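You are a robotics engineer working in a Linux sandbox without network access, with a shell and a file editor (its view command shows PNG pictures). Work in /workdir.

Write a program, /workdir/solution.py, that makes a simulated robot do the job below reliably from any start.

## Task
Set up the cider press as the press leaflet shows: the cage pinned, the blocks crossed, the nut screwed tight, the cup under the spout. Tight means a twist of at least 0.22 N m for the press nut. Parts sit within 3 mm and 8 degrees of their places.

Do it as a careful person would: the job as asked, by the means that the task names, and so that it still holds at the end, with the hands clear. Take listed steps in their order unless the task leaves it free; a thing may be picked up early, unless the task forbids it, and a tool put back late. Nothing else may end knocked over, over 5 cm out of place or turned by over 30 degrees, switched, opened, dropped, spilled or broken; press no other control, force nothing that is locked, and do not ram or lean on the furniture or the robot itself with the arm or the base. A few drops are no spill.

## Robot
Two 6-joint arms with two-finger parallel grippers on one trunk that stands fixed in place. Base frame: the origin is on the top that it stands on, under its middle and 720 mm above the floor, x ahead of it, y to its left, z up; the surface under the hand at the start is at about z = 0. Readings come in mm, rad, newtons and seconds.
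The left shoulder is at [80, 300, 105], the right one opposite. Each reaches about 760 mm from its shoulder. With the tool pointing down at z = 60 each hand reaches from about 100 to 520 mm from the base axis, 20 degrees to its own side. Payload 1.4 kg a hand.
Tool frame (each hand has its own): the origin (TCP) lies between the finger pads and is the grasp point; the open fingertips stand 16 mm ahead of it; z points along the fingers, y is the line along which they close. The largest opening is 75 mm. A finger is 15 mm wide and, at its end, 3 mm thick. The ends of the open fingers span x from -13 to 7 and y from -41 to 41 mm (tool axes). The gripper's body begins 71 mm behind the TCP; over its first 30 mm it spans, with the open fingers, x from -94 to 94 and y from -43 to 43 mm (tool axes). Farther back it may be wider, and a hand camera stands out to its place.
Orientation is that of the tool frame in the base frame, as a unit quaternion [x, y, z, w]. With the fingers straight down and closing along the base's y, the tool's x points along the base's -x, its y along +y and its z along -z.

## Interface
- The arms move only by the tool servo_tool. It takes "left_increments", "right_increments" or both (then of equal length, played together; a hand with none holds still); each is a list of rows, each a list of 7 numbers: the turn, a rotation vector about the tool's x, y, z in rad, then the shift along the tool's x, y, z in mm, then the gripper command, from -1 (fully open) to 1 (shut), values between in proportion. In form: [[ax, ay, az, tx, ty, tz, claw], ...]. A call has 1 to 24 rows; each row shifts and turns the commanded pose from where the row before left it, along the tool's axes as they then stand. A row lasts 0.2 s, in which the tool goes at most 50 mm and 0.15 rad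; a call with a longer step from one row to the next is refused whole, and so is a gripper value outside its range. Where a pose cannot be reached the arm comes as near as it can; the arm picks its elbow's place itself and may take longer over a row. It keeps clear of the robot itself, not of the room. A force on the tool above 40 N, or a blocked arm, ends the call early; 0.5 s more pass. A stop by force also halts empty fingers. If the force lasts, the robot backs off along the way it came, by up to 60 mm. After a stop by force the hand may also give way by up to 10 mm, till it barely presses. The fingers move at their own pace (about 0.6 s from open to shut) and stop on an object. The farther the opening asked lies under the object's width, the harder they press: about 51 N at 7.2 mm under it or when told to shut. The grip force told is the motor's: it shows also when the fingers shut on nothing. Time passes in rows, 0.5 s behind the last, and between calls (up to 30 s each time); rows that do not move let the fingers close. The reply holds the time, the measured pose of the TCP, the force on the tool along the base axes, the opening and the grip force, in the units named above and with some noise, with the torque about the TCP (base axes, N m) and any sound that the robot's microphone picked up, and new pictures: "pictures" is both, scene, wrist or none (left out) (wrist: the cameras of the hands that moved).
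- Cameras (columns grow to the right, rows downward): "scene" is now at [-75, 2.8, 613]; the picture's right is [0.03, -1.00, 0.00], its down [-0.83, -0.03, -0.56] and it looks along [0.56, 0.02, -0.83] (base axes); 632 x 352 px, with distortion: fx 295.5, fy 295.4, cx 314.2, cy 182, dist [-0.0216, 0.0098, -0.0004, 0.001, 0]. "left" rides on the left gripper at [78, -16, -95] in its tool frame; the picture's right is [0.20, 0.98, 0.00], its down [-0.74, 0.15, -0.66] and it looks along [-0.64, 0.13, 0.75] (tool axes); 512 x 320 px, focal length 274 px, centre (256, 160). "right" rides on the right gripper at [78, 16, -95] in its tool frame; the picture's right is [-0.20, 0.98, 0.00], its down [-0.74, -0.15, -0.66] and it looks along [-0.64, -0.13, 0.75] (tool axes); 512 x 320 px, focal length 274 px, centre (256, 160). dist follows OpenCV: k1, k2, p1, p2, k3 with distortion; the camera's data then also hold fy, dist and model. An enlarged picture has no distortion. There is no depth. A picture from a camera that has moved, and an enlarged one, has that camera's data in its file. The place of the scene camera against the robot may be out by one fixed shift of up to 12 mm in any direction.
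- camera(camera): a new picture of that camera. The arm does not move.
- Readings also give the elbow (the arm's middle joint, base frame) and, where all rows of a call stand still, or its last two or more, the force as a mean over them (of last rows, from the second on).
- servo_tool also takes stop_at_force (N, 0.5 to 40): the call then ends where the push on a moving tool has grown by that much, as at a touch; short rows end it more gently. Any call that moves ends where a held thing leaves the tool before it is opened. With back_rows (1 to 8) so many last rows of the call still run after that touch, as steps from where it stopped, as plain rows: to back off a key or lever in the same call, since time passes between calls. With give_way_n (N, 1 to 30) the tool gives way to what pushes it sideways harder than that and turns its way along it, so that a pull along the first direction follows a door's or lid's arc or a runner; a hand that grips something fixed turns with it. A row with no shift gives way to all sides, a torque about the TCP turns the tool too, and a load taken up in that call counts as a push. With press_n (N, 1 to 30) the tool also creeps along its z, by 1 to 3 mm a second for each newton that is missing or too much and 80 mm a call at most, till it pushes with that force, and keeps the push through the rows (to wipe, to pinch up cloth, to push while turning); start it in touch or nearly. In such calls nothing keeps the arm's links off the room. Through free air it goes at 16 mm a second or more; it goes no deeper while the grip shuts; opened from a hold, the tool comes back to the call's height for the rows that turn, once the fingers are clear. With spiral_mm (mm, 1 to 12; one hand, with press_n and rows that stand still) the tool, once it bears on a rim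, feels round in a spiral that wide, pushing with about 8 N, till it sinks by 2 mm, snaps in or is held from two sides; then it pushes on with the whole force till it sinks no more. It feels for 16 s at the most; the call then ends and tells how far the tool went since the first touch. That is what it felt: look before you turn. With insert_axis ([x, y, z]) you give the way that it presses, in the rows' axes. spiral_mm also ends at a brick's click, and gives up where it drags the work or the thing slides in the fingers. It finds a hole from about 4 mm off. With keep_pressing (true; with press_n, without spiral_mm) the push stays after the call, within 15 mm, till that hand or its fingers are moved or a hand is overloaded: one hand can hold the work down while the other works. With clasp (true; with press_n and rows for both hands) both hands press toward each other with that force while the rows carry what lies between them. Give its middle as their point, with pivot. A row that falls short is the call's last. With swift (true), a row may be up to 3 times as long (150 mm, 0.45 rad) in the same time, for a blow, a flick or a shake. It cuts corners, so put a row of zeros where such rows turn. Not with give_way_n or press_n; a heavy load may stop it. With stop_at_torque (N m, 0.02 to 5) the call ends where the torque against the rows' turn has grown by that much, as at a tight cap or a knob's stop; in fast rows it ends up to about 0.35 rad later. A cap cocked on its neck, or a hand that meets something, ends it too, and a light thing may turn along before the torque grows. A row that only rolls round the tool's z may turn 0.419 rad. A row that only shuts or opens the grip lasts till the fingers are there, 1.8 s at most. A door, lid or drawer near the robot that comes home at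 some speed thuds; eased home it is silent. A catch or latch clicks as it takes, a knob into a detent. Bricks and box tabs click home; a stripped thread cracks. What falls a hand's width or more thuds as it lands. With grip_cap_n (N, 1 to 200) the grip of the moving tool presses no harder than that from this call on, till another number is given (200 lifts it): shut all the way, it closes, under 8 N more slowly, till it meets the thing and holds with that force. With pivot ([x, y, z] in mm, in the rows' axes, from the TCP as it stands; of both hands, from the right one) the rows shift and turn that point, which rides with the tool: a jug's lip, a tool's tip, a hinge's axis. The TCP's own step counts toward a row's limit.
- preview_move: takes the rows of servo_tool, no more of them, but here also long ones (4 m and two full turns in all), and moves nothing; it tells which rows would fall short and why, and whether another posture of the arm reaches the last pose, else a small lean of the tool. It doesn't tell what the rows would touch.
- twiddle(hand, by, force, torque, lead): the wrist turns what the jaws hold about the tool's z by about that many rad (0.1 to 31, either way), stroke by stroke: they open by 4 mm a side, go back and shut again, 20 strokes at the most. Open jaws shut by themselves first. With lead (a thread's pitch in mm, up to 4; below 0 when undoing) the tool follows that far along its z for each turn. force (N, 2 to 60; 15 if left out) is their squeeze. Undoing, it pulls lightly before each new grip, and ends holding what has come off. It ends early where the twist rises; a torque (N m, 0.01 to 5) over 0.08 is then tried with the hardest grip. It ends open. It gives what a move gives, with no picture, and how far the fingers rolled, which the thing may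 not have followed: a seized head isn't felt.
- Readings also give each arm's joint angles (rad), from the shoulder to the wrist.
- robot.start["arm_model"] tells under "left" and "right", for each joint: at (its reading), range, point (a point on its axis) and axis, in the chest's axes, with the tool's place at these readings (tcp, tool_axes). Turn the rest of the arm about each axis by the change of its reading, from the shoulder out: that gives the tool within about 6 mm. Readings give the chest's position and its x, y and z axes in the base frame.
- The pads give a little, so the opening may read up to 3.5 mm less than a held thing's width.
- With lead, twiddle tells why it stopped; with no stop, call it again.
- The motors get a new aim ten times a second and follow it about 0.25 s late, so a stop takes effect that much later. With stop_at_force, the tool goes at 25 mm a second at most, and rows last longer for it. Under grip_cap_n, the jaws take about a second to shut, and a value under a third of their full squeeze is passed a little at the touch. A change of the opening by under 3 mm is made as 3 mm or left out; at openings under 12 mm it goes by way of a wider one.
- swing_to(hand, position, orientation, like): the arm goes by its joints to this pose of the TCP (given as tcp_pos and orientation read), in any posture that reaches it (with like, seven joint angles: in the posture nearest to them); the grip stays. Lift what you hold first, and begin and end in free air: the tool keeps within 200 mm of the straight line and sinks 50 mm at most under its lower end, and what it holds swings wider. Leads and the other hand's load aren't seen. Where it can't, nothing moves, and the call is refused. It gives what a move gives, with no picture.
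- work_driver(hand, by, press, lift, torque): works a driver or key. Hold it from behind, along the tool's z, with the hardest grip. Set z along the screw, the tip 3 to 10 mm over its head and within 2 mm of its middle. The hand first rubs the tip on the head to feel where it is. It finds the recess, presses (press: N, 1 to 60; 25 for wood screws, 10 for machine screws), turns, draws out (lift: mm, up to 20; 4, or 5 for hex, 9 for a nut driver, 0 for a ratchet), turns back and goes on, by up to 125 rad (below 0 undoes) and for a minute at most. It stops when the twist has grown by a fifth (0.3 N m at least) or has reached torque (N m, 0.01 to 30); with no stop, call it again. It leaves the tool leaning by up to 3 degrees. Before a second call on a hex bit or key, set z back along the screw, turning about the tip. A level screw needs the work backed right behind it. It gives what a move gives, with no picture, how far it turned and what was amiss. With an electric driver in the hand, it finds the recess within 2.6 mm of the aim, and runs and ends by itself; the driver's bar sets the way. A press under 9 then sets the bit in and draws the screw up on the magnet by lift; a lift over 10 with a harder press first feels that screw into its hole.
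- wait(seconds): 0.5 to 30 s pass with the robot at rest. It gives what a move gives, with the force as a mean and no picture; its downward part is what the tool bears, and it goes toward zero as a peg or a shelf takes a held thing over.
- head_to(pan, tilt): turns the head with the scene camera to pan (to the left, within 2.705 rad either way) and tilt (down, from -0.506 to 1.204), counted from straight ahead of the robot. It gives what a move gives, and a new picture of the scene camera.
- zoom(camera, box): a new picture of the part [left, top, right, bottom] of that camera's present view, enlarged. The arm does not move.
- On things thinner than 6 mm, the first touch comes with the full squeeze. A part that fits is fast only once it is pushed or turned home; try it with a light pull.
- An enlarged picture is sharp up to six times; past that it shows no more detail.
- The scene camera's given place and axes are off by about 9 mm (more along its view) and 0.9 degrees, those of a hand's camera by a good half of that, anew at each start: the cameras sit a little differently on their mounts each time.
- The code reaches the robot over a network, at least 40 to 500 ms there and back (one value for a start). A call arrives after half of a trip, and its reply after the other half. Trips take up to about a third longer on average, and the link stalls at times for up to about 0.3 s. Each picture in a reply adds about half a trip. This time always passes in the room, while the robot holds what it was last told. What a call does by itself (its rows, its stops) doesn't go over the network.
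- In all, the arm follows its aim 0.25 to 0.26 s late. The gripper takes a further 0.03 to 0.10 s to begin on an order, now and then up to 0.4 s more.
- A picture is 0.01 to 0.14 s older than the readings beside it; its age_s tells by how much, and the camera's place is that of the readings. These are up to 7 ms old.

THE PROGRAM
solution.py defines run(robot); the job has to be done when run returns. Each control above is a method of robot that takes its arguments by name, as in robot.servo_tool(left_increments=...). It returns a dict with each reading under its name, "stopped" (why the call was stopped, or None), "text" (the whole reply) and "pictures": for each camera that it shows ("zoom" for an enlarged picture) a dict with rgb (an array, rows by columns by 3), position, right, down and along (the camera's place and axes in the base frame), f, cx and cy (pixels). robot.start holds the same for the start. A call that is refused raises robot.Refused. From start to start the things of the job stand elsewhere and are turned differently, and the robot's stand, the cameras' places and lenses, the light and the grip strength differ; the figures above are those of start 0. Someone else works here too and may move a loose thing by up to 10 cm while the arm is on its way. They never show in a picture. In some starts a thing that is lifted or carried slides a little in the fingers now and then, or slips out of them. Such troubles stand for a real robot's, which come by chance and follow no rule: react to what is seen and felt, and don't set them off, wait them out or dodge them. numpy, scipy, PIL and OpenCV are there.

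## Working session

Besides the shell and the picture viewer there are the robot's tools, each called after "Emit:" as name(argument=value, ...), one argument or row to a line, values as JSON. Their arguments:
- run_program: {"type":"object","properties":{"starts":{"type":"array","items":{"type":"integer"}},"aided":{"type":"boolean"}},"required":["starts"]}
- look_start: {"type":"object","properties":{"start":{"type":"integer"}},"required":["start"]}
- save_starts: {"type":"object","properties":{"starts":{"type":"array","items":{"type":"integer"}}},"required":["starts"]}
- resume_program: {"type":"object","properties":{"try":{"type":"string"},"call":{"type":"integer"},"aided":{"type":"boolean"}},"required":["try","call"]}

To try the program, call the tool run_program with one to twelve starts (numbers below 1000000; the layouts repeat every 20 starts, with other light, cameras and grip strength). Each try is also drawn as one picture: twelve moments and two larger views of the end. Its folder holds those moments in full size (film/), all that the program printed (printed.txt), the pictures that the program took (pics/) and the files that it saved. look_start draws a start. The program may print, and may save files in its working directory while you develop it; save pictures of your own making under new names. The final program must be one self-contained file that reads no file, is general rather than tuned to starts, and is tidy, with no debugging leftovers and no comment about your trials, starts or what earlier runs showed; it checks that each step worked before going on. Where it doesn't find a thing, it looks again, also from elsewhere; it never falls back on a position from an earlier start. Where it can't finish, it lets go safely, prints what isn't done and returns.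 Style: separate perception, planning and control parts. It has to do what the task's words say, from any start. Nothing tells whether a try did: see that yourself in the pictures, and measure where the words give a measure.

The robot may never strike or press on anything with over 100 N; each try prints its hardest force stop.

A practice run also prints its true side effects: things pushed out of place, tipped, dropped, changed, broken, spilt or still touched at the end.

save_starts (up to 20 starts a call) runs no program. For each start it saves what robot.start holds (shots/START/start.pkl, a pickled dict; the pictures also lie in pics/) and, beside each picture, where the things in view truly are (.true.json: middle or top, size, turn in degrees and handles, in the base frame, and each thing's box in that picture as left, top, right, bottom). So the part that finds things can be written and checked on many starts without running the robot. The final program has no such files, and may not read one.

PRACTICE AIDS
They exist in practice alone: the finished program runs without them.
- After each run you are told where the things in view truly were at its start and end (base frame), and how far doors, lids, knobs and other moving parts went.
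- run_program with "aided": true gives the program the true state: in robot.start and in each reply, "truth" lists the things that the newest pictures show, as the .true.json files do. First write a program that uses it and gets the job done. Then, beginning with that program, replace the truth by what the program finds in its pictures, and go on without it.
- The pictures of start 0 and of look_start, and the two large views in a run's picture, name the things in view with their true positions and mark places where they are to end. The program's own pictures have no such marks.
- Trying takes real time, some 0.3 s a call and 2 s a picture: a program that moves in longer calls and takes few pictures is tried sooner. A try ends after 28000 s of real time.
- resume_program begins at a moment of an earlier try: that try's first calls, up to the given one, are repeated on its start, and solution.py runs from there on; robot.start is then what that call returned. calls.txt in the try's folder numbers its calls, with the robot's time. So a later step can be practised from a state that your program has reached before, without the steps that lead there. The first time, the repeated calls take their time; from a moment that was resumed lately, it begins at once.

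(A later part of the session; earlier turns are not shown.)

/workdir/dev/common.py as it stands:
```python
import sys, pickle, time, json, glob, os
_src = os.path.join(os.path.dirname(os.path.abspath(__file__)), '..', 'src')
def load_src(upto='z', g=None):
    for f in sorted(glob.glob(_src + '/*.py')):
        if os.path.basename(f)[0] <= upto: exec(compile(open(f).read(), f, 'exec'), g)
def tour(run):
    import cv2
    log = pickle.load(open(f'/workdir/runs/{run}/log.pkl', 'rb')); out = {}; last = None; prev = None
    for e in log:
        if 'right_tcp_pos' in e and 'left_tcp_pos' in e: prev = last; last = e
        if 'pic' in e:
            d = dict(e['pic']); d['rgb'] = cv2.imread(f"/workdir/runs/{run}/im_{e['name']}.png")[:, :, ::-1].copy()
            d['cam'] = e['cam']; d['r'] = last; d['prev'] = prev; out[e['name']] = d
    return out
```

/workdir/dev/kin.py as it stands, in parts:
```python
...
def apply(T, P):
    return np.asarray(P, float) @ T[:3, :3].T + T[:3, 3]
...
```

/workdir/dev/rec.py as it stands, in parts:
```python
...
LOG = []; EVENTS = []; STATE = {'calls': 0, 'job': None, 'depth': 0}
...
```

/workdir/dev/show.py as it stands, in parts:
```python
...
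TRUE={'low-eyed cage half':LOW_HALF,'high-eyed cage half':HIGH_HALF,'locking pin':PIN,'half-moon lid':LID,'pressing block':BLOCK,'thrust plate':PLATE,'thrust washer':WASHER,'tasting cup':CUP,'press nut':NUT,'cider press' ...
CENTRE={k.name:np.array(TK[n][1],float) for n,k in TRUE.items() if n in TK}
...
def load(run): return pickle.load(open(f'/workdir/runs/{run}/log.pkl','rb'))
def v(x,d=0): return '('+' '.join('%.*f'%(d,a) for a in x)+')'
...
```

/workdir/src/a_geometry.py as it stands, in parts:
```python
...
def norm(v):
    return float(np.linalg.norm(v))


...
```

```bash
cd /workdir && cat src/g_plan.py
```

```text
# ======================================================================================
# Planning: grips, places and routes
# ======================================================================================

PARK = np.array([0.0, -0.55, 1.65, 0.65, np.pi / 2, 0.0])
PICK_ROOM, RELEASE_ROOM = 16, 6  # how much wider than the thing the fingers open
USUAL_ROOM, SCANT_ROOM = -1.0, -3.0  # the least free room, less the solids' slack
HUB, STIR_RADIUS, FINGERTIP = 31, 32.0, np.array([1.3, 0.0, TIP])


class Trouble(Exception):
    """A step did not go as planned."""


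def room_solids():
    """The table top and the shelves beside it."""
    s = Shape()
    s.brick((-300, 900), (-900, 900), (-200, 0), slack=-2.5)
    s.brick((-300, 900), (-900, -650), (0, 900))
    return Solids.joined([s.finish().solids, STAND])


ROOM = room_solids()


def turns(count):
    return [pose(R=rz(2 * np.pi * n / count)) for n in range(count)]


def spins(kind):
    """The turns after which a thing is the same for the hand."""
    return turns(kind.folds or 24)


def upright(T):
    return tilt(T) < 0.8


class Grip:
    """A way to hold a thing: the tool's pose in the thing's frame, and the width between the pads."""

    def __init__(self, tool, width, cost=0.0):
        self.tool, self.width, self.cost = tool, width, cost

    def opening(self, room):
        return min(round(self.width + room), 75)


def holds(kind):
    """Where the pads may take a thing: (point, heading of the fingers' flat side, width, cost)."""
    if kind in HALVES:
        return [((70.26 * math.cos(a), 70.26 * math.sin(a), 85 - depth), a + side, 10, 0.7 * (a - np.pi / 2) ** 2 + 3 / depth)
                for a in np.radians(np.arange(10, 180, 20)) for side in (np.pi / 2, -np.pi / 2) for depth in (8, 11)]
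    if kind is LID:
        return [((0, KNOB_Y, 21.5), heading(T), 15, 0) for T in turns(24)]
    if kind is BLOCK:
        return [((x, 0, z), 0, 22, (x / 45) ** 2 + z / 30) for x in range(-36, 37, 6) for z in (13, 16.5)]
    if kind is PLATE:
        return [((x, 0, 6.5), 0, 48, (x / 30) ** 2) for x in (0, 10, -10, 20, -20, 30, -30, 38, -38)]
    if kind is NUT:
        return ([((0, 0, 15), yaw, HUB, yaw ** 2) for yaw in (0, 0.25, -0.25, 0.5)]
                + [((x, 0, 16), 0, 9.6, 1.0) for x in (31, -31)])
    height, width = {PIN: (62, 17), WASHER: (5.5, 35), CUP: (27, 56)}[kind]
    return [((0, 0, height), 0, width, 0)]


@functools.lru_cache(None)
def grips(kind, steep=False):
    """The grips on a kind of thing. The steep ones serve to stand up what has fallen over."""
    found, most = [], 66 if steep else 48
    for ((x, y, z), yaw, width, cost), lean in itertools.product(holds(kind), np.radians(np.arange(-most, most + 1, 6))):
        under_pad = 5.7 * abs(math.sin(lean)) + 4 * math.cos(lean)
        tool = tool_pose([x, y, max(z, under_pad + 1.2)], yaw, lean) @ pose(-PAD)
        if gripper_solids("left", width + 1).at(tool).gap_to(kind.shape.solids, 2) > -1.6:
            found.append(Grip(tool, width, cost + (lean - 0.1) ** 2))
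    return found


def swung(q, angle):
    """The posture with the whole arm swung up about the shoulder."""
    return np.maximum(q - [0, angle, 0, 0, 0, 0], np.minimum(JOINT_LOW + 0.6, q))


def raised(hand, q, height):
    """The posture with the pads straight above where they are. Higher up, the tool has to lean outward for that."""
    frames = link_frames(hand, q)
    pads, across = frames[-1] @ pose(PAD), frames[0][:3, 1]
    for lean, room in ((0, 0.15), (height / 800, 0.1), (height / 400, 0.03)):
        higher = inverse(hand, pose(pads[:3, 3] + height * UP, rot(-across * lean) @ pads[:3, :3]) @ pose(-PAD))
        if joint_room(higher) > min(room, joint_room(q) - 0.02):
            return higher
    return swung(q, height / 350)


def near_pose(T, grip):
    """From here the open hand goes straight to a grip on a thing at this pose."""
    tool, away = T @ grip.tool, 1.2 * UP + T[:3, 2]
    return shifted(tool, 24 * unit(away - (away @ tool[:3, 1]) * tool[:3, 1]))


def posture_cost(q):
    room = joint_room(q)
    if room < 0.01 or abs(q[4] - np.pi / 2) > 1.1:
        return np.inf
    return (12 * max(0.25 - room, 0) ** 2 + 350 * max(0.11 - room, 0) ** 2
            + 0.15 * (q[4] - np.pi / 2) ** 2 + 0.03 * q[5] ** 2 + 0.6 * max(1.1 - q[2], 0) + 4 * max(q[0] - 1.4, 0))


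def own_room(hand, q, front):
    """The free room between an arm's links and the solids that ride with its tool."""
    frames = link_frames(hand, q)
    links, front = [link.at(F) for link, F in zip(LINKS[:3], frames)], front.at(frames[-1])
    return min(front.gap_to(link, 20) + spare for link, spare in zip(links, (1, 10, -2)))


def pointing(hand, point, turn, lean):
    """The tool's pose with the shut fingers' tip at a point, leaning away from the shoulder but for a turn."""
    return tool_pose(point, math.atan2(point[1] - 300 * SIDE[hand], point[0] - 60) + turn, lean) @ pose(-FINGERTIP)


def stirring(nut, R, angle):
    """The tool's pose with the shut fingers' tip on the circle of the nut's wings, just under them."""
    return pose(nut[:3, 3] + rz(angle) @ [STIR_RADIUS, 0, 10] - R @ FINGERTIP, R)


class Site:
    """Where a thing is taken up or put down.

    goal: gives its pose there, by the latest estimate; spins: the turns of that pose that do as well;
    way: the shifts by which it comes or goes, the farthest first; room: how much wider than it the fingers open;
    landmarks: the things that the goal goes by; ahead: solids that will be in the way by the time it is used.
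    """

    def __init__(self, planner, thing, goal, way, room, turned=None, landmarks=(), ahead=()):
        self.thing, self.goal, self.way, self.room, self.landmarks = thing, goal, way, room, landmarks
        self.spins, self.planner = turned or spins(thing.kind), planner
        self.poses = [goal() @ spin for spin in self.spins]
        self.obstacles = {hand: Solids.joined([planner.obstacles(hand, [thing]), *ahead]) for hand in SIDE}
        self.reach, self.best = functools.lru_cache(None)(self.reach), functools.lru_cache(None)(self.best)

    def reach(self, hand, grip):
        """The poses that the arm reaches with this grip, as (cost, index), the cheapest first."""
        found = []
        for index, T in enumerate(self.poses):
            tool, cost = T @ grip.tool, 0.0
            if tool[2, 2] < -0.38:
                for spot in (shifted(tool, self.way[0]), shifted(tool, 24 * UP), tool):
                    cost = max(cost, self.planner.effort(hand, spot)) if cost < np.inf else cost
                found.append((cost + self.planner.reluctance(hand, tool) if cost < np.inf else cost, index))
        return sorted(f for f in found if f[0] < np.inf)

    def bound(self, hand, grip):
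        return min(self.reach(hand, grip), default=[np.inf])[0]

    def clearance(self, hand, grip, T):
        tool, near, own = T @ grip.tool, near_pose(T, grip), self.thing.shape.solids.at(T)
        wide, least = grip.opening(self.room), 8.0
        checks = [(tool, wide, 0)] + [(shifted(tool, shift), round(grip.width), 0) for shift in self.way]
        for spot, gap, wanted in checks + [(near, wide, 2)]:
            q = inverse(hand, spot)
            least = min(least, -9 if q is None else self.planner.clearance(hand, q, gap, self.obstacles[hand], most=14) - wanted)
            if least < -4:
                return least
        if least > 1.5 and self.planner.hover_pose(hand, near, wide, self.obstacles[hand]) is near:
            least = 1.5
        return min(least, *(gripper_solids(hand, wide).at(spot).gap_to(own, 8) + 1.5 for spot in (tool, near)))

    def opening(self, hand, grip, T):
        """How far the fingers can open here to let go."""
        for room in (PICK_ROOM, 11):
            fingers = gripper_solids(hand, grip.opening(room))
            if all(fingers.at(spot).gap_to(self.obstacles[hand], 4) > 2 for spot in (T @ grip.tool, near_pose(T, grip))):
                return grip.opening(room)
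        return grip.opening(RELEASE_ROOM)

    def hidden(self, hand, grip, T):
        """The share of the thing that the arm hides from the head on the way here."""
        T = shifted(T, self.way[min(1, len(self.way) - 1)])
        arm = [arm_solids(hand, inverse(hand, T @ grip.tool)), gripper_solids(hand, round(grip.width)).at(T @ grip.tool)]
        return Solids.joined(arm).hide(apply(T, self.thing.shape.skin[::4]), self.planner.world.head).mean()

    def best(self, hand, grip, least=None):
        """The cost and the index of the pose with which this grip does best here, with at least so much room."""
        best, least = (np.inf, None), least or self.planner.least_room
        for cost, index in self.reach(hand, grip):
            if cost >= best[0]:
                break
            room = self.clearance(hand, grip, self.poses[index])
            cost += 0.06 * max(5 - room, 0) ** 2 if room > least else np.inf
            if cost < best[0] and self.landmarks and self.thing.kind in (PLATE, WASHER, NUT, CUP):
                cost += 2 * max(self.hidden(hand, grip, self.poses[index]) - 0.5, 0)
            best = min(best, (cost, index), key=lambda b: b[0])
        return best


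def cheapest(sites, choices, limit=np.inf, count=1):
    """The few (cost, hand, grip) that do best at all these sites."""
    bounds = []
    for hand, grip in choices:
        bound = grip.cost
        for site in sites:
            bound += site.bound(hand, grip) if bound < limit else 0
        bounds.append((bound, hand, grip))
    found = []
    for bound, hand, grip in sorted(bounds, key=lambda b: b[0]):
        if bound >= (found[-1][0] if len(found) == count else limit):
            break
        cost = grip.cost
        for site in sites:
            cost += site.best(hand, grip)[0] if cost < limit else 0
        if cost < limit:
            found = sorted(found + [(cost, hand, grip)], key=lambda f: f[0])[:count]
    return found


class Transfer:
    """One hand takes a thing from a site; `spot` is where it puts it down to take it anew, if it has to."""

    def __init__(self, cost, hand, grip, pick, spot=None):
        self.cost, self.hand, self.grip, self.thing, self.spot = cost, hand, grip, pick.thing, spot
        self.spin, self.way = pick.spins[pick.best(hand, grip)[1]], pick.way


class Planner:
    REGRIP_COST = 1.6

    def __init__(self, world):
        self.world, self.shunned, self.least_room = world, [], USUAL_ROOM

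    def effort(self, hand, tool):
        """The cost of the posture for a tool pose. The joints' ends go by what the arm reads."""
        q = inverse(hand, tool)
        return np.inf if q is None else posture_cost(q - self.world.joint_error(hand, q))

    def reluctance(self, hand, tool):
        """The extra cost of a tool pose like those at which something has gone wrong."""
        twists = [twist_between(T, tool) for other, T in self.shunned if other == hand and norm((T - tool)[:3, 3]) < 35]
        return sum(2.0 for twist in twists if norm(twist[3:]) < 0.25)

    def parked(self, hand):
        return abs(self.world.joints(hand) - PARK).max() < 0.12

    def obstacles(self, hand, apart=(), parked=True):
        """What an arm has to keep clear of. The other arm counts as parked, or else as it stands."""
        world, other = self.world, next(h for h in SIDE if h != hand)
        parts = [ROOM] + ([arm_solids(other, PARK)] if parked else [world.robot_solids([other])])
        for thing in world.things:
            if thing not in apart and not thing.hand:
                solids = world.solids(thing)
                solids.slack = solids.slack - 2.5 * (thing.kind in BOARDS)
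                parts.append(solids)
        return Solids.joined(parts)

    def clearance(self, hand, q, gap, obstacles, load=None, most=30.0):
        """The free room round an arm and its load, which is given in tool axes. The arm keeps clear of its own links by
        its readings, so room toward them goes by those, and counts fivefold."""
        frames = link_frames(hand, q)
        front = Solids.joined([gripper_solids(hand, gap), load]) if load else gripper_solids(hand, gap)
        links = Solids.joined([link.at(F) for link, F in zip(LINKS[1:], frames[1:])])
        own = own_room(hand, q - self.world.joint_error(hand, q), front)
        return min(front.at(frames[-1]).gap_to(obstacles, most), links.gap_to(obstacles, most), max(own, 5 * own - 24))

    def passable(self, hand, tools, gap, obstacles, least=2.0):
        return all(self.effort(hand, T) < 1.5 and self.clearance(hand, inverse(hand, T), gap, obstacles, most=8) > least
                   for T in tools)

    def hover_pose(self, hand, near, gap, obstacles):
        """A little way back from a near pose, where the hand's camera has a good view; that pose if there is no room."""
        q = inverse(hand, near)
        for T in () if q is None else (near @ pose([0, 0, -42]), forward(hand, raised(hand, q, 38)), near @ pose([0, 0, -20])):
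            if joint_room(inverse(hand, T)) > 0.04 and self.clearance(hand, inverse(hand, T), gap, obstacles, most=7) > 6:
                return T
        return near

    # ---- bringing things from place to place

    def lift(self, kind, T):
        """The shifts by which a thing leaves a place on the table or in a holder, the farthest first."""
        return [55 * T[:3, 2], 36 * T[:3, 2], 15 * T[:3, 2]] if kind is PIN and upright(T) else [30 * UP]

    def pick_site(self, thing, way=None, ahead=()):
        T = self.world.pose(thing)
        return Site(self, thing, lambda: T, self.lift(thing.kind, T) if way is None else way, PICK_ROOM, ahead=ahead)

    def spot_site(self, thing, spot, room=PICK_ROOM, ahead=()):
        return Site(self, thing, lambda: spot, self.lift(thing.kind, spot), room, ahead=ahead)

    def spots(self, thing):
        """Free and level places where a thing may be put down: a few for each heading. A pin needs a holder."""
        world, shape = self.world, thing.shape
        others = Solids.joined([STAND] + [world.solids(t) for t in world.things if t is not thing and t.kind not in BOARDS])
        if thing.kind is PIN:
            holders = [world.pose(board) @ pose([*at, BOARD_TOP]) for board in world.of_kind(CAGE_BOARD) for at in PIN_HOLDERS]
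            yield from (T for T in holders if shape.solids.at(T).gap_to(others) > 5)
            return
        grid = np.array([[x, y, 0.0] for x in range(150, 500, 25) for y in range(-450, 451, 25)])
        foot = shape.skin[shape.skin[:, 2] < 5][::3]
        regions = ([290, 40, 0], 3), ([250, -330, 0], 5), (world.centre(thing) * [1, 1, 0], 6)
        for turn in turns(12)[:12 // (thing.kind.folds or 12)]:
            taken = []
            for middle, count in regions if len(world.of_kind(*BOARDS)) == 2 else regions[:1]:
                for point in grid[np.argsort(np.linalg.norm(grid - middle, axis=1))[:200]]:
                    if len(taken) < count and all(norm(point - other) > 60 for other in taken):
                        T = shifted(turn, point - apply(turn, shape.centre * [1, 1, 0]))
                        if shape.solids.at(shifted(T, 5 * UP)).gap_to(others, 16) > 15:
                            heights = np.array([world.ground(apply(T, foot) + 10 * spin[:3, 0]) for spin in turns(4)])
                            if np.ptp(heights) < 2.5:
                                taken.append(point)
                                yield shifted(T, heights.mean() * UP)

    def choices(self, thing):
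        return [(hand, grip) for hand in SIDE for grip in grips(thing.kind, not upright(self.world.pose(thing)))]

    def taking(self, pick, limit=np.inf):
        """The best way just to take a thing; None if there is none."""
        return next((Transfer(*found, pick) for found in cheapest([pick], self.choices(pick.thing), limit)), None)

    def transfer(self, pick, place, ahead=()):
        """The best way to bring a thing to a site, with a stop on the table if need be; None if there is none.
        If solids are ahead, it always stops, where they will leave it within reach."""
        thing, choices = pick.thing, self.choices(pick.thing)
        best = None if ahead else next((Transfer(*found, pick) for found in cheapest([place, pick], choices)), None)
        if best and (thing.kind is PIN or best.cost < self.REGRIP_COST + 1):
            return best
        firsts, seconds = ([found for hand in SIDE for found in cheapest([site], [c for c in choices if c[0] == hand], count=14)]
                           for site in (pick, place))
        for spot in self.spots(thing) if firsts and seconds else ():
            limit = (best.cost if best else np.inf) - self.REGRIP_COST
            site = self.spot_site(thing, spot, ahead=ahead)
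            for later, _, _ in cheapest([site, place], [f[1:] for f in seconds], limit - min(f[0] for f in firsts)):
                for cost, hand, grip in cheapest([site, pick], [f[1:] for f in firsts], limit - later):
                    best = Transfer(cost + later + self.REGRIP_COST, hand, grip, pick, spot)
        return best

    def aside(self, thing, grip, preferred=()):
        """A site where a held thing can be put down; None if there is none."""
        sites = (self.spot_site(thing, spot, RELEASE_ROOM) for spot in itertools.chain(preferred, self.spots(thing)))
        return next((site for site in sites if site.best(thing.hand, grip)[0] < 4), None)

    def slides(self, thing):
        """The shifts along the table that bring a thing within easy reach, the handiest first."""
        world, T, shape = self.world, self.world.pose(thing), thing.shape
        centre, floor = world.centre(thing), np.quantile(world.ground(apply(T, shape.skin)), 0.7)
        others = Solids.joined([STAND] + [world.solids(t) for t in world.things if t is not thing and t.kind not in BOARDS])
        for shift in sorted((length * turn[:3, 0] for length in (60, 110) for turn in turns(12)),
                            key=lambda shift: norm((centre + shift)[:2] - [400, 20]) + 0.7 * norm(shift)):
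            grounds = [world.ground(apply(T, shape.skin) + share * shift) for share in (0.6, 1)]
            path = [shape.solids.at(shifted(T, share * shift + 2 * UP)).gap_to(others) for share in (0.3, 0.6, 1)]
            if np.max(grounds) < floor + 4 and np.ptp(grounds[1]) < 2 and min(path) > 5:
                end = self.spot_site(thing, pose([*(centre + shift)[:2], grounds[1].mean()], rz(heading(T))))
                if cheapest([end], self.choices(thing), 2.5):
                    yield shift

    def drag(self, thing):
        """For a thing with a hole that no grip reaches: the hand, its pose with a fingertip in that hole, and the shift
        that brings the thing within reach; None if there is none."""
        hole, shifts = apply(self.world.pose(thing), 2 * thing.shape.centre) - 3 * UP, list(self.slides(thing))
        obstacles = {hand: self.obstacles(hand, [thing]) for hand in SIDE}
        tools = [(hand, pointing(hand, hole, turn, lean)) for lean in (0.4, 0.55, 0.25, 0.7, -0.3, -0.5, -0.65)
                 for turn in (0, 0.3, -0.3, 0.6, -0.6, 0.9, -0.9, 1.2, -1.2) for hand in SIDE]
        for least in (6, 2, self.least_room):
            fitting = [(hand, T) for hand, T in tools if self.passable(hand, [T, shifted(T, 20 * UP)], 0, obstacles[hand], least)]
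            for shift, (hand, T) in itertools.product(shifts, sorted(fitting, key=lambda f: self.reluctance(*f))):
                if self.passable(hand, [shifted(T, s) for s in (shift / 2, shift, shift + 20 * UP)], 0, obstacles[hand], least):
                    return hand, T, shift

    # ---- turning the nut

    def stir(self, nut):
        """The hand and the tool's orientation with which a fingertip can go round the nut."""
        T, found = self.world.pose(nut), []
        for hand, turn, lean in itertools.product(SIDE, (0, 0.3, -0.3, 0.6, -0.6), (0.45, 0.55, 0.7)):
            R = pointing(hand, T[:3, 3], turn, lean)[:3, :3]
            tools = [shifted(stirring(T, R, a), z * UP) for a in np.arange(8) * np.pi / 4 for z in (0, 30)]
            found.append((max(self.effort(hand, tool) for tool in tools) + 3 * lean + 0.3 * turn ** 2, hand, R, tools))
        for _, hand, R, tools in sorted(found, key=lambda f: f[0]):
            if self.passable(hand, tools, 0, self.obstacles(hand, [nut])):
                return hand, R
        raise Trouble("no finger can go round the nut")

    def stroke(self, nut):
        """How to take the nut by its hub so as to turn it farthest clockwise, and how far that is."""
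        pick, step, found = self.pick_site(nut, [24 * UP]), 0.15, []
        for hand, grip in self.choices(nut):
            for cost, index in pick.reach(hand, grip) if grip.width == HUB else ():
                tools = (pick.poses[index] @ pose(R=rz(-step * n)) @ grip.tool for n in range(1, 23))
                easy = itertools.takewhile(lambda T: max(self.effort(hand, shifted(T, z * UP)) for z in (0, 28)) < 0.8, tools)
                found.append((cost + grip.cost + 0.8 * self.parked(hand), hand, grip, index, list(easy)))
        best = (np.inf, None, 0.0)
        for cost, hand, grip, index, tools in sorted(found, key=lambda f: f[0] - 2 * step * len(f[4])):
            if cost - 2 * step * len(tools) < best[0] and pick.clearance(hand, grip, pick.poses[index]) > 1:
                free = list(itertools.takewhile(lambda T: self.passable(
                    hand, [T, shifted(T, 28 * UP)], grip.opening(PICK_ROOM), pick.obstacles[hand]), tools))
                if len(free) > 1 and cost - 2 * step * len(free) < best[0]:
                    best = (cost - 2 * step * len(free), (hand, grip, pick.spins[index]), step * len(free))
        if best[1] is None:
            raise Trouble("no grip can turn the nut")
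        return (*best[1], best[2])

    # ---- moving through free air

    def route(self, hand, goal, load=None):
        """The postures by which an arm gets to a goal posture, each with its share of the wanted room."""
        world = self.world
        start, obstacles = world.joints(hand), self.obstacles(hand, parked=False)
        solids = load and load.shape.solids.at(world.filter.value[load])
        wanted, gap = 16 + 2 * min(world.doubt(hand), 15), round(world.gap[hand])

        @functools.lru_cache(None)
        def room(q):
            return self.clearance(hand, np.array(q), gap, obstacles, solids, wanted)

        least, best = min(room(tuple(start)), room(tuple(goal)), 6) - 2, (np.inf, None)
        vias = [[(height, raised(hand, q, height)) for height in (0, 30, 60, 100, 150, 220)]
                + [(40 + 400 * angle, swung(q, angle)) for angle in (0.2, 0.4, 0.7, 1.2)] for q in (start, goal)]
        for (a, first), (b, second) in sorted(itertools.product(*vias), key=lambda pair: pair[0][0] + pair[1][0]):
            corners, cost, chain = [start, first, second, goal], 0.06 * (a + b), []
            for A, B in zip(corners, corners[1:]):
                steps = math.ceil(norm((B - A) * [500, 500, 400, 250, 200, 110]) / 18 - 0.01)
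                chain += [tuple(A + (B - A) * (n + 1) / steps) for n in range(steps)]
            for q in chain[2::4] + chain[::4] + chain[1::2]:
                if cost < best[0]:
                    cost += 14 * (1 - room(q) / wanted) ** 2 + 60 * (room(q) < least) if room(q) > min(least, 0) else np.inf
            best = min(best, (cost, chain), key=lambda c: c[0])
        if best[1] is None:
            raise Trouble("there is no free route")
        return [(np.array(q), room(q) / wanted) for q in best[1]]

    def view(self, hand, point, distance=330.0):
        """A posture with room to spare from which the hand's camera sees a point; None if there is none."""
        obstacles, mount = self.obstacles(hand), self.world.filter.value[hand, "mount"]
        outward = math.atan2(point[1] - 300 * SIDE[hand], point[0] - 60)
        others = [self.world.solids(t) for t in self.world.things if norm(self.world.centre(t) - point) > 60]
        blockers, found = Solids.joined(others + [STAND]), []
        for turn, lean, far in itertools.product((0, 0.5, -0.5, 1, -1, 1.6, -1.6), (0.15, 0.4, 0.65, -0.15), (1, 0.8, 1.25)):
            T = tool_pose([0, 0, 0], outward + turn, lean)
            T = shifted(T, point - apply(T @ mount, np.array([0, 0.2, 1]) * distance * far))
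            if self.effort(hand, T) < 2 and not blockers.hide(np.array([point]), apply(T, mount[:3, 3]))[0]:
                found.append((self.effort(hand, T) + 0.2 * abs(turn) + lean ** 2 + abs(far - 1), tuple(inverse(hand, T))))
        wanted = 20 + 2 * min(self.world.doubt(hand), 15)
        postures = (np.array(q) for _, q in sorted(found))
        return next((q for q in postures if self.clearance(hand, q, 75, obstacles, most=60) > wanted), None)


# ======================================================================================
# Planning: the leaflet's steps
# ======================================================================================

PIN_FOOT, LID_FOOT, LID_TOP, PLATE_TOP, NUT_SEAT = 84.4, 108.4, 119.55, 175.55, 185.7
THREAD_START, PITCH = 196.0, 1.75
CUP_OUT, BLOCK_OUT = 140.5, 32.0
STACKED = (LID, BLOCK, PLATE, WASHER)
GUIDED = (PIN, PLATE, WASHER, NUT)  # the eyes or the spindle keep these from shifting


class Step:
    """One part's place in the frame of the press, and the shifts (in the part's frame) by which it gets there."""

    def __init__(self, name, kind, at, yaw, way):
        self.name, self.kind, self.place, self.way = name, kind, pose(at, rz(yaw)), np.array(way, float)
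        self.spins = turns(24) if kind is NUT else spins(kind)
        self.tries, self.passed = 0, False

    def lies_on(self, other):
        if other.kind in HALVES:
            return self.kind in (HIGH_HALF, PIN) and self is not other
        return self.kind in STACKED and other.kind in STACKED and self.place[2, 3] > other.place[2, 3]

    def misfit(self, T, goal):
        """How far a part at this pose is from its goal: sideways, upward and in angle."""
        spin = self.nearest_spin(T, goal)
        points = [self.kind.shape.centre] + [(x, 0, 56) for x in (EYE_X, -EYE_X) if self.kind in HALVES]
        shifts = apply(T, points) - apply(goal @ spin, points)
        angle = norm(rotvec((inv(goal @ spin) @ T)[:3, :3])) if len(self.spins) < 3 else tilt(inv(goal) @ T)
        return np.linalg.norm(shifts[:, :2], axis=1).max(), shifts[0, 2], angle

    def nearest_spin(self, T, goal):
        return max(self.spins, key=lambda spin: np.trace(inv(goal @ spin) @ T))


def leaflet_steps():
    half_way, pin_way = [(0, 12, 78), (0, 12, 25), (0, 12, 4), (0, 0, 2.5)], [(0, 0, 64), (0, 0, 43), (0, 0, 20)]
    lid_way, block_way = [(0, 17, 61), (0, 0.3, 34), (0, 0.8, 16), (0, 0.7, 5)], [(0, 14, 45), (0, 0, 27), (0, 0, 4)]
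    return [Step("the low-eyed cage half", LOW_HALF, (0, 0, FLOOR), 0, half_way),
            Step("the high-eyed cage half", HIGH_HALF, (0, 0, FLOOR), np.pi, half_way),
            Step("the far locking pin", PIN, (EYE_X, 0, PIN_FOOT), 0, pin_way),
            Step("the locking pin by the spout", PIN, (-EYE_X, 0, PIN_FOOT), 0, pin_way),
            Step("the far lid", LID, (0, 0, LID_FOOT), -np.pi / 2, lid_way),
            Step("the near lid", LID, (0, 0, LID_FOOT), np.pi / 2, lid_way),
            Step("the left lower block", BLOCK, (0, BLOCK_OUT, LID_TOP), 0, block_way),
            Step("the right lower block", BLOCK, (0, -BLOCK_OUT, LID_TOP), np.pi, block_way),
            Step("the far upper block", BLOCK, (BLOCK_OUT, 0, LID_TOP + 22), -np.pi / 2, block_way),
            Step("the near upper block", BLOCK, (-BLOCK_OUT, 0, LID_TOP + 22), np.pi / 2, block_way),
            Step("the thrust plate", PLATE, (0, 0, LID_TOP + 44), 0, [(0, 0, 64), (0, 0, 49), (0, 0, 28), (0, 0, 5)]),
            Step("the washer", WASHER, (0, 0, PLATE_TOP), 0, [(0, 0, 52), (0, 0, 37), (0, 0, 18), (0, 0, 4)]),
            Step("the press nut", NUT, (0, 0, THREAD_START + 0.7), 0, [(0, 0, 30), (0, 0, 15.5), (0, 0, 6)]),
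            Step("the cup", CUP, (-CUP_OUT, 0, 0), 0, [(-28, 0, 70), (-28, 0, 3), (0, 0, 3)])]
```

```bash
cd /workdir && sed -n 150,433p src/b_shapes.py
```

```text
    def finish(self):
        self.rows = rows = np.array(self.rows, float).reshape(-1, 15)
        self.a, self.b, self.n1, self.n2 = (rows[:, i:i + 3] for i in (0, 3, 6, 9))
        self.weight, self.look, self.smooth = rows[:, 12], rows[:, 13].astype(int), rows[:, 14] > 0
        self.solids = Solids.around(self.clouds, self.slack)
        every = np.vstack(self.clouds)
        self.hull = every[ConvexHull(every).vertices]
        self.centre = (every.min(0) + every.max(0)) / 2
        self.radius = np.linalg.norm(every - self.centre, axis=1).max()
        self.levers = levers(every - self.centre)
        k, share = spread_over(np.linalg.norm(self.b - self.a, axis=1), 4.0)
        self.skin = np.vstack([self.hull, self.a[k] + share[:, None] * (self.b - self.a)[k]])
        return self


class Group:
    """Several shapes, each at its pose, taken as one."""

    def __init__(self, members):
        self.a, self.b = (np.vstack([apply(T, getattr(s, end)) for s, T in members]) for end in "ab")
        self.n1, self.n2 = (np.vstack([getattr(s, n) @ T[:3, :3].T for s, T in members]) for n in ("n1", "n2"))
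        self.weight, self.look, self.smooth = (np.hstack([getattr(s, name) for s, _ in members])
                                               for name in ("weight", "look", "smooth"))
        self.solids = Solids.joined([s.solids.at(T) for s, T in members])
        self.centre = self.a.mean(0)
        self.radius = np.linalg.norm(self.a - self.centre, axis=1).max()
        self.levers = levers(self.a - self.centre)


FLOOR, POMACE, SPINDLE_TOP = 50.5, 108.2, 209.0
EYE_X, LOW_EYE, HIGH_EYE, PIN_SHAFT, KNOB_Y = 86.8, (40.7, 55.3), (57.2, 72.3), 39.1, 34.0
BOARD_TOP, TIP = 10.0, 16.0
PAD = np.array([1.0, 0.0, 12.0])  # the middle of the pads' grip, in tool axes


def spout_shape(s):
    for y in (9.1, -12):
        s.box(-125, -101, y, y + 2.9, 45.2, 58.5, look=RED, weights=(1, 1, 1), skip=(1,))
    s.box(-125, -101, -9.1, 9.1, 45.2, FLOOR, look=RED, weights=(1, 0, 1), skip=(0, 1, 2))
    return s.finish()


def press_shape():
    """The spindle is the z axis and the spout points along -x."""
    s = Shape()
    s.lathe([(0, 45, 0), (99.9, 45, 0.7), (101, 60.35, 0.7), (99.35, 63.1, 0.6), (95.9, 60.8, 0.5), (95.2, FLOOR, 0),
             (0, FLOOR, 0)], look=RED, arc=(-3.017, 3.017), steps=40)
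    s.cylinder(98, 0, 50, r1=99)
    for a in np.radians(np.arange(-150, 151, 30)):
        s.solid([[r * math.cos(a + b), r * math.sin(a + b), z]
                 for b in (-0.25, 0.25) for r in (99.5, 101) for z in (50, 60.5)], slack=2)
    s.lathe([(90, FLOOR, 0), (63.2, FLOOR, 0.7), (63.2, 104, 1), (59.1, POMACE, 0.5), (0, POMACE, 0)], steps=40)
    s.cylinder(63.2, FLOOR, 104)
    s.cylinder(63.2, 104, POMACE, r1=59.1)
    s.lathe([(0, POMACE, 0), (5.6, POMACE, 0), (5.6, 203, 0), (3.85, SPINDLE_TOP, 1), (0, SPINDLE_TOP, 0)], steps=24)
    s.cylinder(5.6, POMACE, 203, slack=1)
    s.cylinder(5.6, 203, SPINDLE_TOP, r1=3.85, slack=2)
    return spout_shape(s)


def eyes_shape(s, eye_foot, eye_top):
    for side in (1, -1):
        s.lathe([(0, eye_foot, 0), (8.14, eye_foot, 1), (8.14, eye_top, 1), (5.05, eye_top, 0.5), (4, eye_top - 1.5, 0)],
                at=(side * EYE_X, 0), look=DARK, steps=20)
        s.cylinder(8.14, eye_foot, eye_top, (side * EYE_X, 0))
        s.solid([[side * x, y, z] for x, y in ((77, 4), (74, 21), (92, 7), (85, 3)) for z in (eye_foot, eye_top)])
    return s.finish()


def half_shape(eye_foot, eye_top):
    """The cage's axis is the z axis, the staves stand at y > 0 and the eyes lie on the x axis."""
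    s = Shape()
    for a in np.radians(np.arange(10, 180, 20)):
        s.box(65.25, 75.27, -9.84, 9.84, 0, 85, at=pose(R=rz(a)), weights=(0.3, 0.6, 1), bevel=0.3)
    angles = np.linspace(0.02, np.pi - 0.02, 19)
    rim = np.column_stack([np.cos(angles), np.sin(angles), 0 * angles])
    for foot, top in ((10, 23.5), (50, 63.6)):
        for a, b in zip(rim, rim[1:]):
            s.edge(76.7 * a + foot * UP, 76.7 * b + foot * UP, a + b, -UP, 1, DARK, True)
            s.edge(75.2 * a + top * UP, 75.2 * b + top * UP, a + b, 0.02 * UP - a - b, 1, DARK, True)
        for a in np.radians(np.arange(20, 170, 20)):
            s.solid([[r * math.cos(a + b), r * math.sin(a + b), z]
                     for b in (-0.175, 0.175) for r in (75.5, 77.2) for z in (foot, top)])
    return eyes_shape(s, eye_foot, eye_top)


def pin_shape():
    s = Shape()
    s.lathe([(0, 53.3, 0), (8.5, 53.3, 1), (8.5, 68.45, 1), (7, 70, 1), (0, 70, 0)], steps=20)
    s.lathe([(0, PIN_SHAFT, 0), (6.65, PIN_SHAFT, 1), (6.65, 53.3, 0), (0, 53.3, 0)], steps=20)
    s.lathe([(0, 0, 0), (2, 0, 0.7), (3.16, 2.5, 0), (3.16, PIN_SHAFT, 0), (0, PIN_SHAFT, 0)], steps=20)
    s.cylinder(8.5, 53.3, 69.3)
    s.cylinder(6.65, PIN_SHAFT, 53.3)
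    s.cylinder(3.16, 0, PIN_SHAFT, r1=3.2)
    return s.finish()


def lid_shape():
    """The straight side runs along the x axis; the knob stands at y > 0."""
    s = Shape()
    arc = [(62.46 * math.cos(a), 62.46 * math.sin(a)) for a in np.linspace(0.0152, np.pi - 0.0152, 21)]
    notch = [(-7.9, 0.95), (-7.9, 7.9), (7.9, 7.9), (7.9, 0.95)]
    s.prism(arc + notch, 0, 11.1, weights=(0.5, 1, 1), solid=False)
    for piece in (arc[:10] + notch[3:], arc[11:] + notch[:1], arc[9:12] + notch[1:3]):
        s.solid([[x, y, z] for x, y in piece for z in (0, 11.1)])
    s.lathe([(20, 11.1, 0), (7.45, 11.1, 0.7), (7.45, 28.6, 1), (6.34, 31, 0.6), (0, 31, 0)], at=(0, KNOB_Y), steps=20)
    s.cylinder(7.45, 11.1, 29.2, (0, KNOB_Y))
    return s.finish()


def block_shape():
    s = Shape()
    s.box(-44, 44, -11, 11, 0, 22, weights=(0.5, 1, 1), bevel=0.3)
    return s.finish()


def plate_shape():
    s = Shape()
    s.box(-45, 45, -24, 24, 0, 12, weights=(0.7, 1, 1), bevel=0.3, look=RED)
    s.lathe([(20, 12, 0), (7, 12, 1), (7, 0, 0)], steps=20)
    return s.finish()


def washer_shape():
    s = Shape()
    s.lathe([(0, 0.4, 0), (17.44, 0.4, 0.6), (17.44, 9.7, 1), (7.3, 9.7, 1), (7.3, 0, 0)], steps=24)
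    s.cylinder(17.6, 0, 10)
    return s.finish()


def nut_shape():
    """The wings lie along the x axis."""
    s = Shape()
    s.lathe([(0, 0.4, 0), (15.44, 0.4, 0.6), (15.44, 25.1, 1), (6, 25.1, 0.7), (6, 0, 0)], steps=24, look=DARK)
    s.cylinder(15.6, 0, 25.5)
    for a in (0, np.pi):
        s.box(15, 40, -4.8, 4.8, 11.25, 22.3, at=pose(R=rz(a)), weights=(1, 1, 1), look=DARK, bevel=0.3, skip=(3,))
    return s.finish()


def cup_shape():
    s = Shape()
    s.lathe([(0, 0.2, 0), (22.8, 0.2, 0.2), (26.1, 4.6, 0.4), (27.9, 38, 0.7), (25.1, 38, 1), (25, 3.3, 0.6), (0, 3.3, 0)],
            steps=24, outline=0.6)
    s.cylinder(24, 0, 3)
    for a in np.arange(10) * np.pi / 5:
        s.solid([[r * math.cos(a + b), r * math.sin(a + b), z] for b in (-0.315, 0.315)
                 for r, z in ((25.9, 3), (26.6, 3), (26, 38), (28.2, 38))], slack=0.5)
    return s.finish()


def cage_board_shape():
    s = Shape()
    s.box(-124.5, 124.5, -149.5, 149.5, 0, BOARD_TOP, weights=(0.5, 0, 1))
    for at in PIN_HOLDERS:
        s.lathe([(20, BOARD_TOP, 0), (10.9, BOARD_TOP, 0.5), (10.9, 43.1, 1), (5, 44, 0)], at=at, steps=16)
        s.cylinder(10.9, BOARD_TOP, 43.5, at)
    return s.finish()


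def block_board_shape():
    s = Shape()
    s.box(-139.5, 139.5, -134.5, 134.5, 0, BOARD_TOP, weights=(0.5, 0, 1))
    for y in (54.5, 114.5):
        s.box(83, 138.4, y - 3.8, y + 3.8, BOARD_TOP, 17, weights=(1, 2, 2))
    return s.finish()


def leaflet_shape():
    s = Shape()
    s.box(0, 1.5, -211, 211, 0, 302.5, at=pose([-96, 0, 3.6], ry(0.527)), weights=(1, 1, 1), solid=False)
    s.box(-94, 97.6, -211, 211, 0, 1.5, weights=(0, 0, 1))
    s.solid([[x, y, z] for x, z in ((-96, 3.6), (56, 265), (58, 263), (50, 3.6)) for y in (-211, 211)], slack=4)
    return s.finish()


def finger_shape(side):
    """In tool axes, with the gripper shut. The sections are z, front x, inner y, outer y and back x."""
    s = Shape()
    sections = [(TIP, 6.7, 0.27, 2.83, -4), (2.4, 7.1, 0.17, 5.04, -16.1), (-11.8, 7.25, 1.05, 7.53, -29.1),
                (-32, 7.5, 2.28, 15.8, -47.5), (-46, 7.4, 3.1, 21.8, -60.1)]
    rings = [np.array([[front, side * inner, z], [front, side * outer, z], [back, side * outer, z], [back, side * inner, z]])
             for z, front, inner, outer, back in sections]
    for n, (A, B) in enumerate(zip(rings, rings[1:])):
        faces = [side * np.cross(B[k] - A[(k + 1) % 4], B[(k + 1) % 4] - A[k]) for k in range(4)]
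        for k in range(4):
            s.edge(A[k], B[k], faces[k - 1], faces[k], 1, DARK, True)
            if n == 0:
                s.edge(A[k], A[(k + 1) % 4], faces[k], UP, 2, DARK, True)
        s.solid(np.vstack([A, B]), slack=(0, 0.5, 1.5, 2)[n])
    s.solid([[x, side * y, z] for x, z in ((7.5, -46), (7.5, -70), (-93, -70), (-93, -47), (-55, -38))
             for y in (3, 27)], slack=3)
    return s.finish()


def palm_solids(hand):
    """In tool axes: the finger rails, the motor, and the camera on its stalk."""
    s = Shape()
    s.brick((-94, 8), (-45, 45), (-62, -90), slack=3)
    s.cylinder(30, -145, -90, (-44, 0), slack=4)
    s.brick((-20, 85), sorted((6 * SIDE[hand], -22 * SIDE[hand])), (-113, -128), slack=5)
    s.brick((74, 108), sorted((SIDE[hand], -33 * SIDE[hand])), (-97, -130), slack=5)
    return s.finish().solids


def link_solids():
    """The solids that ride with each of the first five joints, in that joint's frame."""
    links = [Shape() for _ in range(5)]
    links[0].brick((-38, 55), (-42, 42), (-60, 36), slack=5)
    links[1].brick((-26, 26), (-30, 30), (30, 200), slack=8)
    links[1].brick((-36, 36), (-46, 46), (185, 300), slack=8)
    links[2].brick((-88, 20), (-36, 36), (-30, 75), slack=8)
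    links[2].brick((-84, -36), (-26, 26), (75, 210), slack=8)
    links[2].brick((-92, -28), (-38, 38), (200, 277), slack=8)
    links[3].brick((-85, 34), (-38, 38), (0, 104), slack=6)
    links[4].brick((-42, 42), (-33, 33), (-32, 30), slack=6)
    return [s.finish().solids for s in links]


def stand_solids():
    """The feet of both arms and the column of the head."""
    s = Shape()
    for y in (300, -300):
        s.brick((22, 98), (y - 101, y + 101), (0, 5), slack=2)
        s.brick((22, 98), (y - 40, y + 40), (0, 60), slack=4)
    s.cylinder(50, 0, 20, slack=5)
    s.solid([[x + dx, y, z] for x, z in ((0, 0), (-110, 480)) for dx in (-45, 35) for y in (-40, 40)], slack=10)
    return s.finish().solids


PIN_HOLDERS = ((-94.5, -109.5), (-39.5, -109.5))
FINGERS = {side: finger_shape(side) for side in (1, -1)}
PALMS = {hand: palm_solids(hand) for hand in SIDE}
LINKS = link_solids()
STAND = stand_solids()


def fingers_shape(gap):
    return Group([(FINGERS[side], pose([0, side * gap / 2, 0])) for side in (1, -1)])


@functools.lru_cache(64)
def gripper_solids(hand, gap):
    return Solids.joined([fingers_shape(gap).solids, PALMS[hand]])


def arm_solids(hand, q):
    return Solids.joined([link.at(F) for link, F in zip(LINKS, link_frames(hand, q))])


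class Kind:
    """A sort of thing.

    weight: in N, where it bends the arm; folds: how often it looks the same in a full turn (0: it is round);
    lean: how far it may tilt on a board's edge;
    falls: its directions that may point down after a fall; mark: the edges that tell it from a look-alike;
    colour: a test on its brightness, redness and yellowness against its surroundings;
    cell and contrast: how coarsely it is searched for.
    """

    def __init__(self, name, shape, weight=0.0, folds=1, count=1, lean=0.0, falls=(), mark=None, colour=None,
                 cell=3.0, contrast=0.05):
        self.name, self.shape, self.weight, self.folds, self.count = name, shape, weight, folds, count
        self.lean, self.falls, self.mark, self.colour, self.cell, self.contrast = lean, falls, mark, colour, cell, contrast


HALF_FALLS = ((0, 1, 0), (0, -1, -0.1), (0, 0, 1))
PRESS = Kind("press", press_shape(), mark=spout_shape(Shape()))
LEAFLET = Kind("leaflet", leaflet_shape(), colour=lambda b, r, y: b - r - y > 0.3, cell=6.0, contrast=0.25)
LOW_HALF = Kind("low-eyed half", half_shape(*LOW_EYE), 1.8, lean=0.3, falls=HALF_FALLS, mark=eyes_shape(Shape(), *LOW_EYE))
HIGH_HALF = Kind("high-eyed half", half_shape(*HIGH_EYE), 1.8, lean=0.3, falls=HALF_FALLS, mark=eyes_shape(Shape(), *HIGH_EYE))
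PIN = Kind("pin", pin_shape(), folds=0, count=2, falls=[(1, 0, -0.1)], colour=lambda b, r, y: math.hypot(r, y) > 0.15)
LID = Kind("lid", lid_shape(), count=2, lean=0.2, falls=[(0, -0.6, 0.8)])
BLOCK = Kind("block", block_shape(), folds=2, count=4, lean=0.26, falls=[(1, 0, 0)], colour=lambda b, r, y: abs(r) > 0.08)
PLATE = Kind("plate", plate_shape(), 3.8, folds=2, lean=0.3, colour=lambda b, r, y: r > 0.3)
WASHER = Kind("washer", washer_shape(), 0.6, folds=0, lean=0.65, falls=[(1, 0, 0)],
              colour=lambda b, r, y: math.hypot(r, y) > 0.15)
NUT = Kind("nut", nut_shape(), 1.7, folds=2, lean=0.5, falls=[(0, 1, 0), (0, 0, 1)], colour=lambda b, r, y: b < -0.25)
CUP = Kind("cup", cup_shape(), folds=0, lean=0.45, falls=[(1, 0, -0.05), (0, 0, 1)])
CAGE_BOARD = Kind("cage board", cage_board_shape())
BLOCK_BOARD = Kind("block board", block_board_shape())
HALVES, BOARDS = (HIGH_HALF, LOW_HALF), (CAGE_BOARD, BLOCK_BOARD)
PARTS = HALVES + (PLATE, NUT, CUP, BLOCK, LID, WASHER, PIN)
KINDS = (PRESS, LEAFLET) + PARTS + BOARDS
```

```bash
cd /workdir && export OMP_NUM_THREADS=1 OPENBLAS_NUM_THREADS=1 && ls runs | tr '\n' ' '; cat > dev/slips.py <<'EOF'
"""slips.py RUNS..: every drop, and how the thing lay afterwards"""
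import sys; sys.path.insert(0,'/workdir/dev')
exec(open('/workdir/dev/show.py').read().split("if __name__")[0])
for run in sys.argv[1:]:
    try: LOG,EV=load(run)
    except Exception as e: print(run,'no log'); continue
    lifts=[e for e in EV if e['tag']=='op' and e['op']=='attach']
    out=[]
    for i,(n,kw,r) in enumerate(LOG):
        if r.get('stopped') and 'left the tool' in r['stopped']:
            e=[e for e in lifts if e['call']<i]
            if not e: continue
            e=e[-1]; nm,T=e['after'][e['args'][0]['thing']][:2]; c=apply(T,CENTRE[nm])
            later=[t for _,_,rr in LOG[i+1:i+14] for t in rr.get('truth',[]) if t['name']==NAME[nm] and rr.get('pictures')]
            last=later[-TRUE[NAME[nm]].count:]
            out.append('%d(lift at %d) %s from %s -> %s'%(i,e['call'],nm,v(c),[(v(t['centre']),int(t['tilt'])) for t in last if norm(np.array(t['centre'])-c)<170 or len(last)==1]))
    print(run,len(lifts),'lifts;','\n      '.join(out))
EOF
python3 dev/slips.py $(ls runs | grep -E '^0(08|09|1)') 2>&1 | cut -c1-200
```

```text
002_start1 003_start7 004_start7 005_start16 005_start2 005_start7 006_start1 006_start2 006_start3 006_start5 007_start0 007_start1 007_start10 007_start11 007_start12 007_start13 007_start14 007_start4 007_start6 007_start7 007_start8 007_start9 008_start10 008_start11 008_start13 008_start4 008_start6 008_start7 009_start0 009_start10 009_start11 009_start2 009_start4 009_start8 010_start22 010_start23 010_start27 010_start28 010_start29 010_start33 011_start20 011_start21 011_start25 011_start26 011_start30 011_start38 012_start40 012_start42 012_start43 012_start48 012_start52 012_start54 008_start10 0 lifts; 
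008_start11 0 lifts; 
008_start13 0 lifts; 
008_start4 0 lifts; 
008_start6 0 lifts; 
008_start7 0 lifts; 
009_start0 1 lifts; 
009_start10 20 lifts; 557(lift at 556) block from (341 -319 20) -> [('(345 -320 21)', 0)]
009_start11 17 lifts; 
009_start2 13 lifts; 
009_start4 1 lifts; 
009_start8 20 lifts; 
010_start22 13 lifts; 
010_start23 25 lifts; 
010_start27 15 lifts; 
010_start28 15 lifts; 
010_start29 20 lifts; 
010_start33 22 lifts; 
011_start20 7 lifts; 83(lift at 80) low-eyed half from (241 -70 94) -> [('(240 -69 93)', 0)]
      245(lift at 242) low-eyed half from (243 -56 93) -> [('(235 -61 93)', 0)]
      298(lift at 263) low-eyed half from (233 -71 95) -> [('(457 69 41)', 77)]
011_start21 17 lifts; 
011_start25 20 lifts; 250(lift at 247) lid from (390 -457 24) -> [('(400 -462 26)', 0)]
011_start26 15 lifts; 
011_start30 17 lifts; 
011_start38 17 lifts; 
012_start40 16 lifts; 
012_start42 19 lifts; 116(lift at 113) high-eyed half from (380 336 53) -> [('(376 296 53)', 0)]
      306(lift at 303) lid from (379 -474 25) -> [('(390 -449 26)', 0)]
012_start43 2 lifts; 61(lift at 58) low-eyed half from (288 390 52) -> [('(274 510 42)', 90)]
012_start48 22 lifts; 454(lift at 451) block from (146 -403 11) -> [('(176 -397 11)', 90), ('(271 -346 21)', 0)]
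012_start52 21 lifts; 74(lift at 71) high-eyed half from (369 260 50) -> [('(368 243 53)', 0)]
012_start54 19 lifts; 
```

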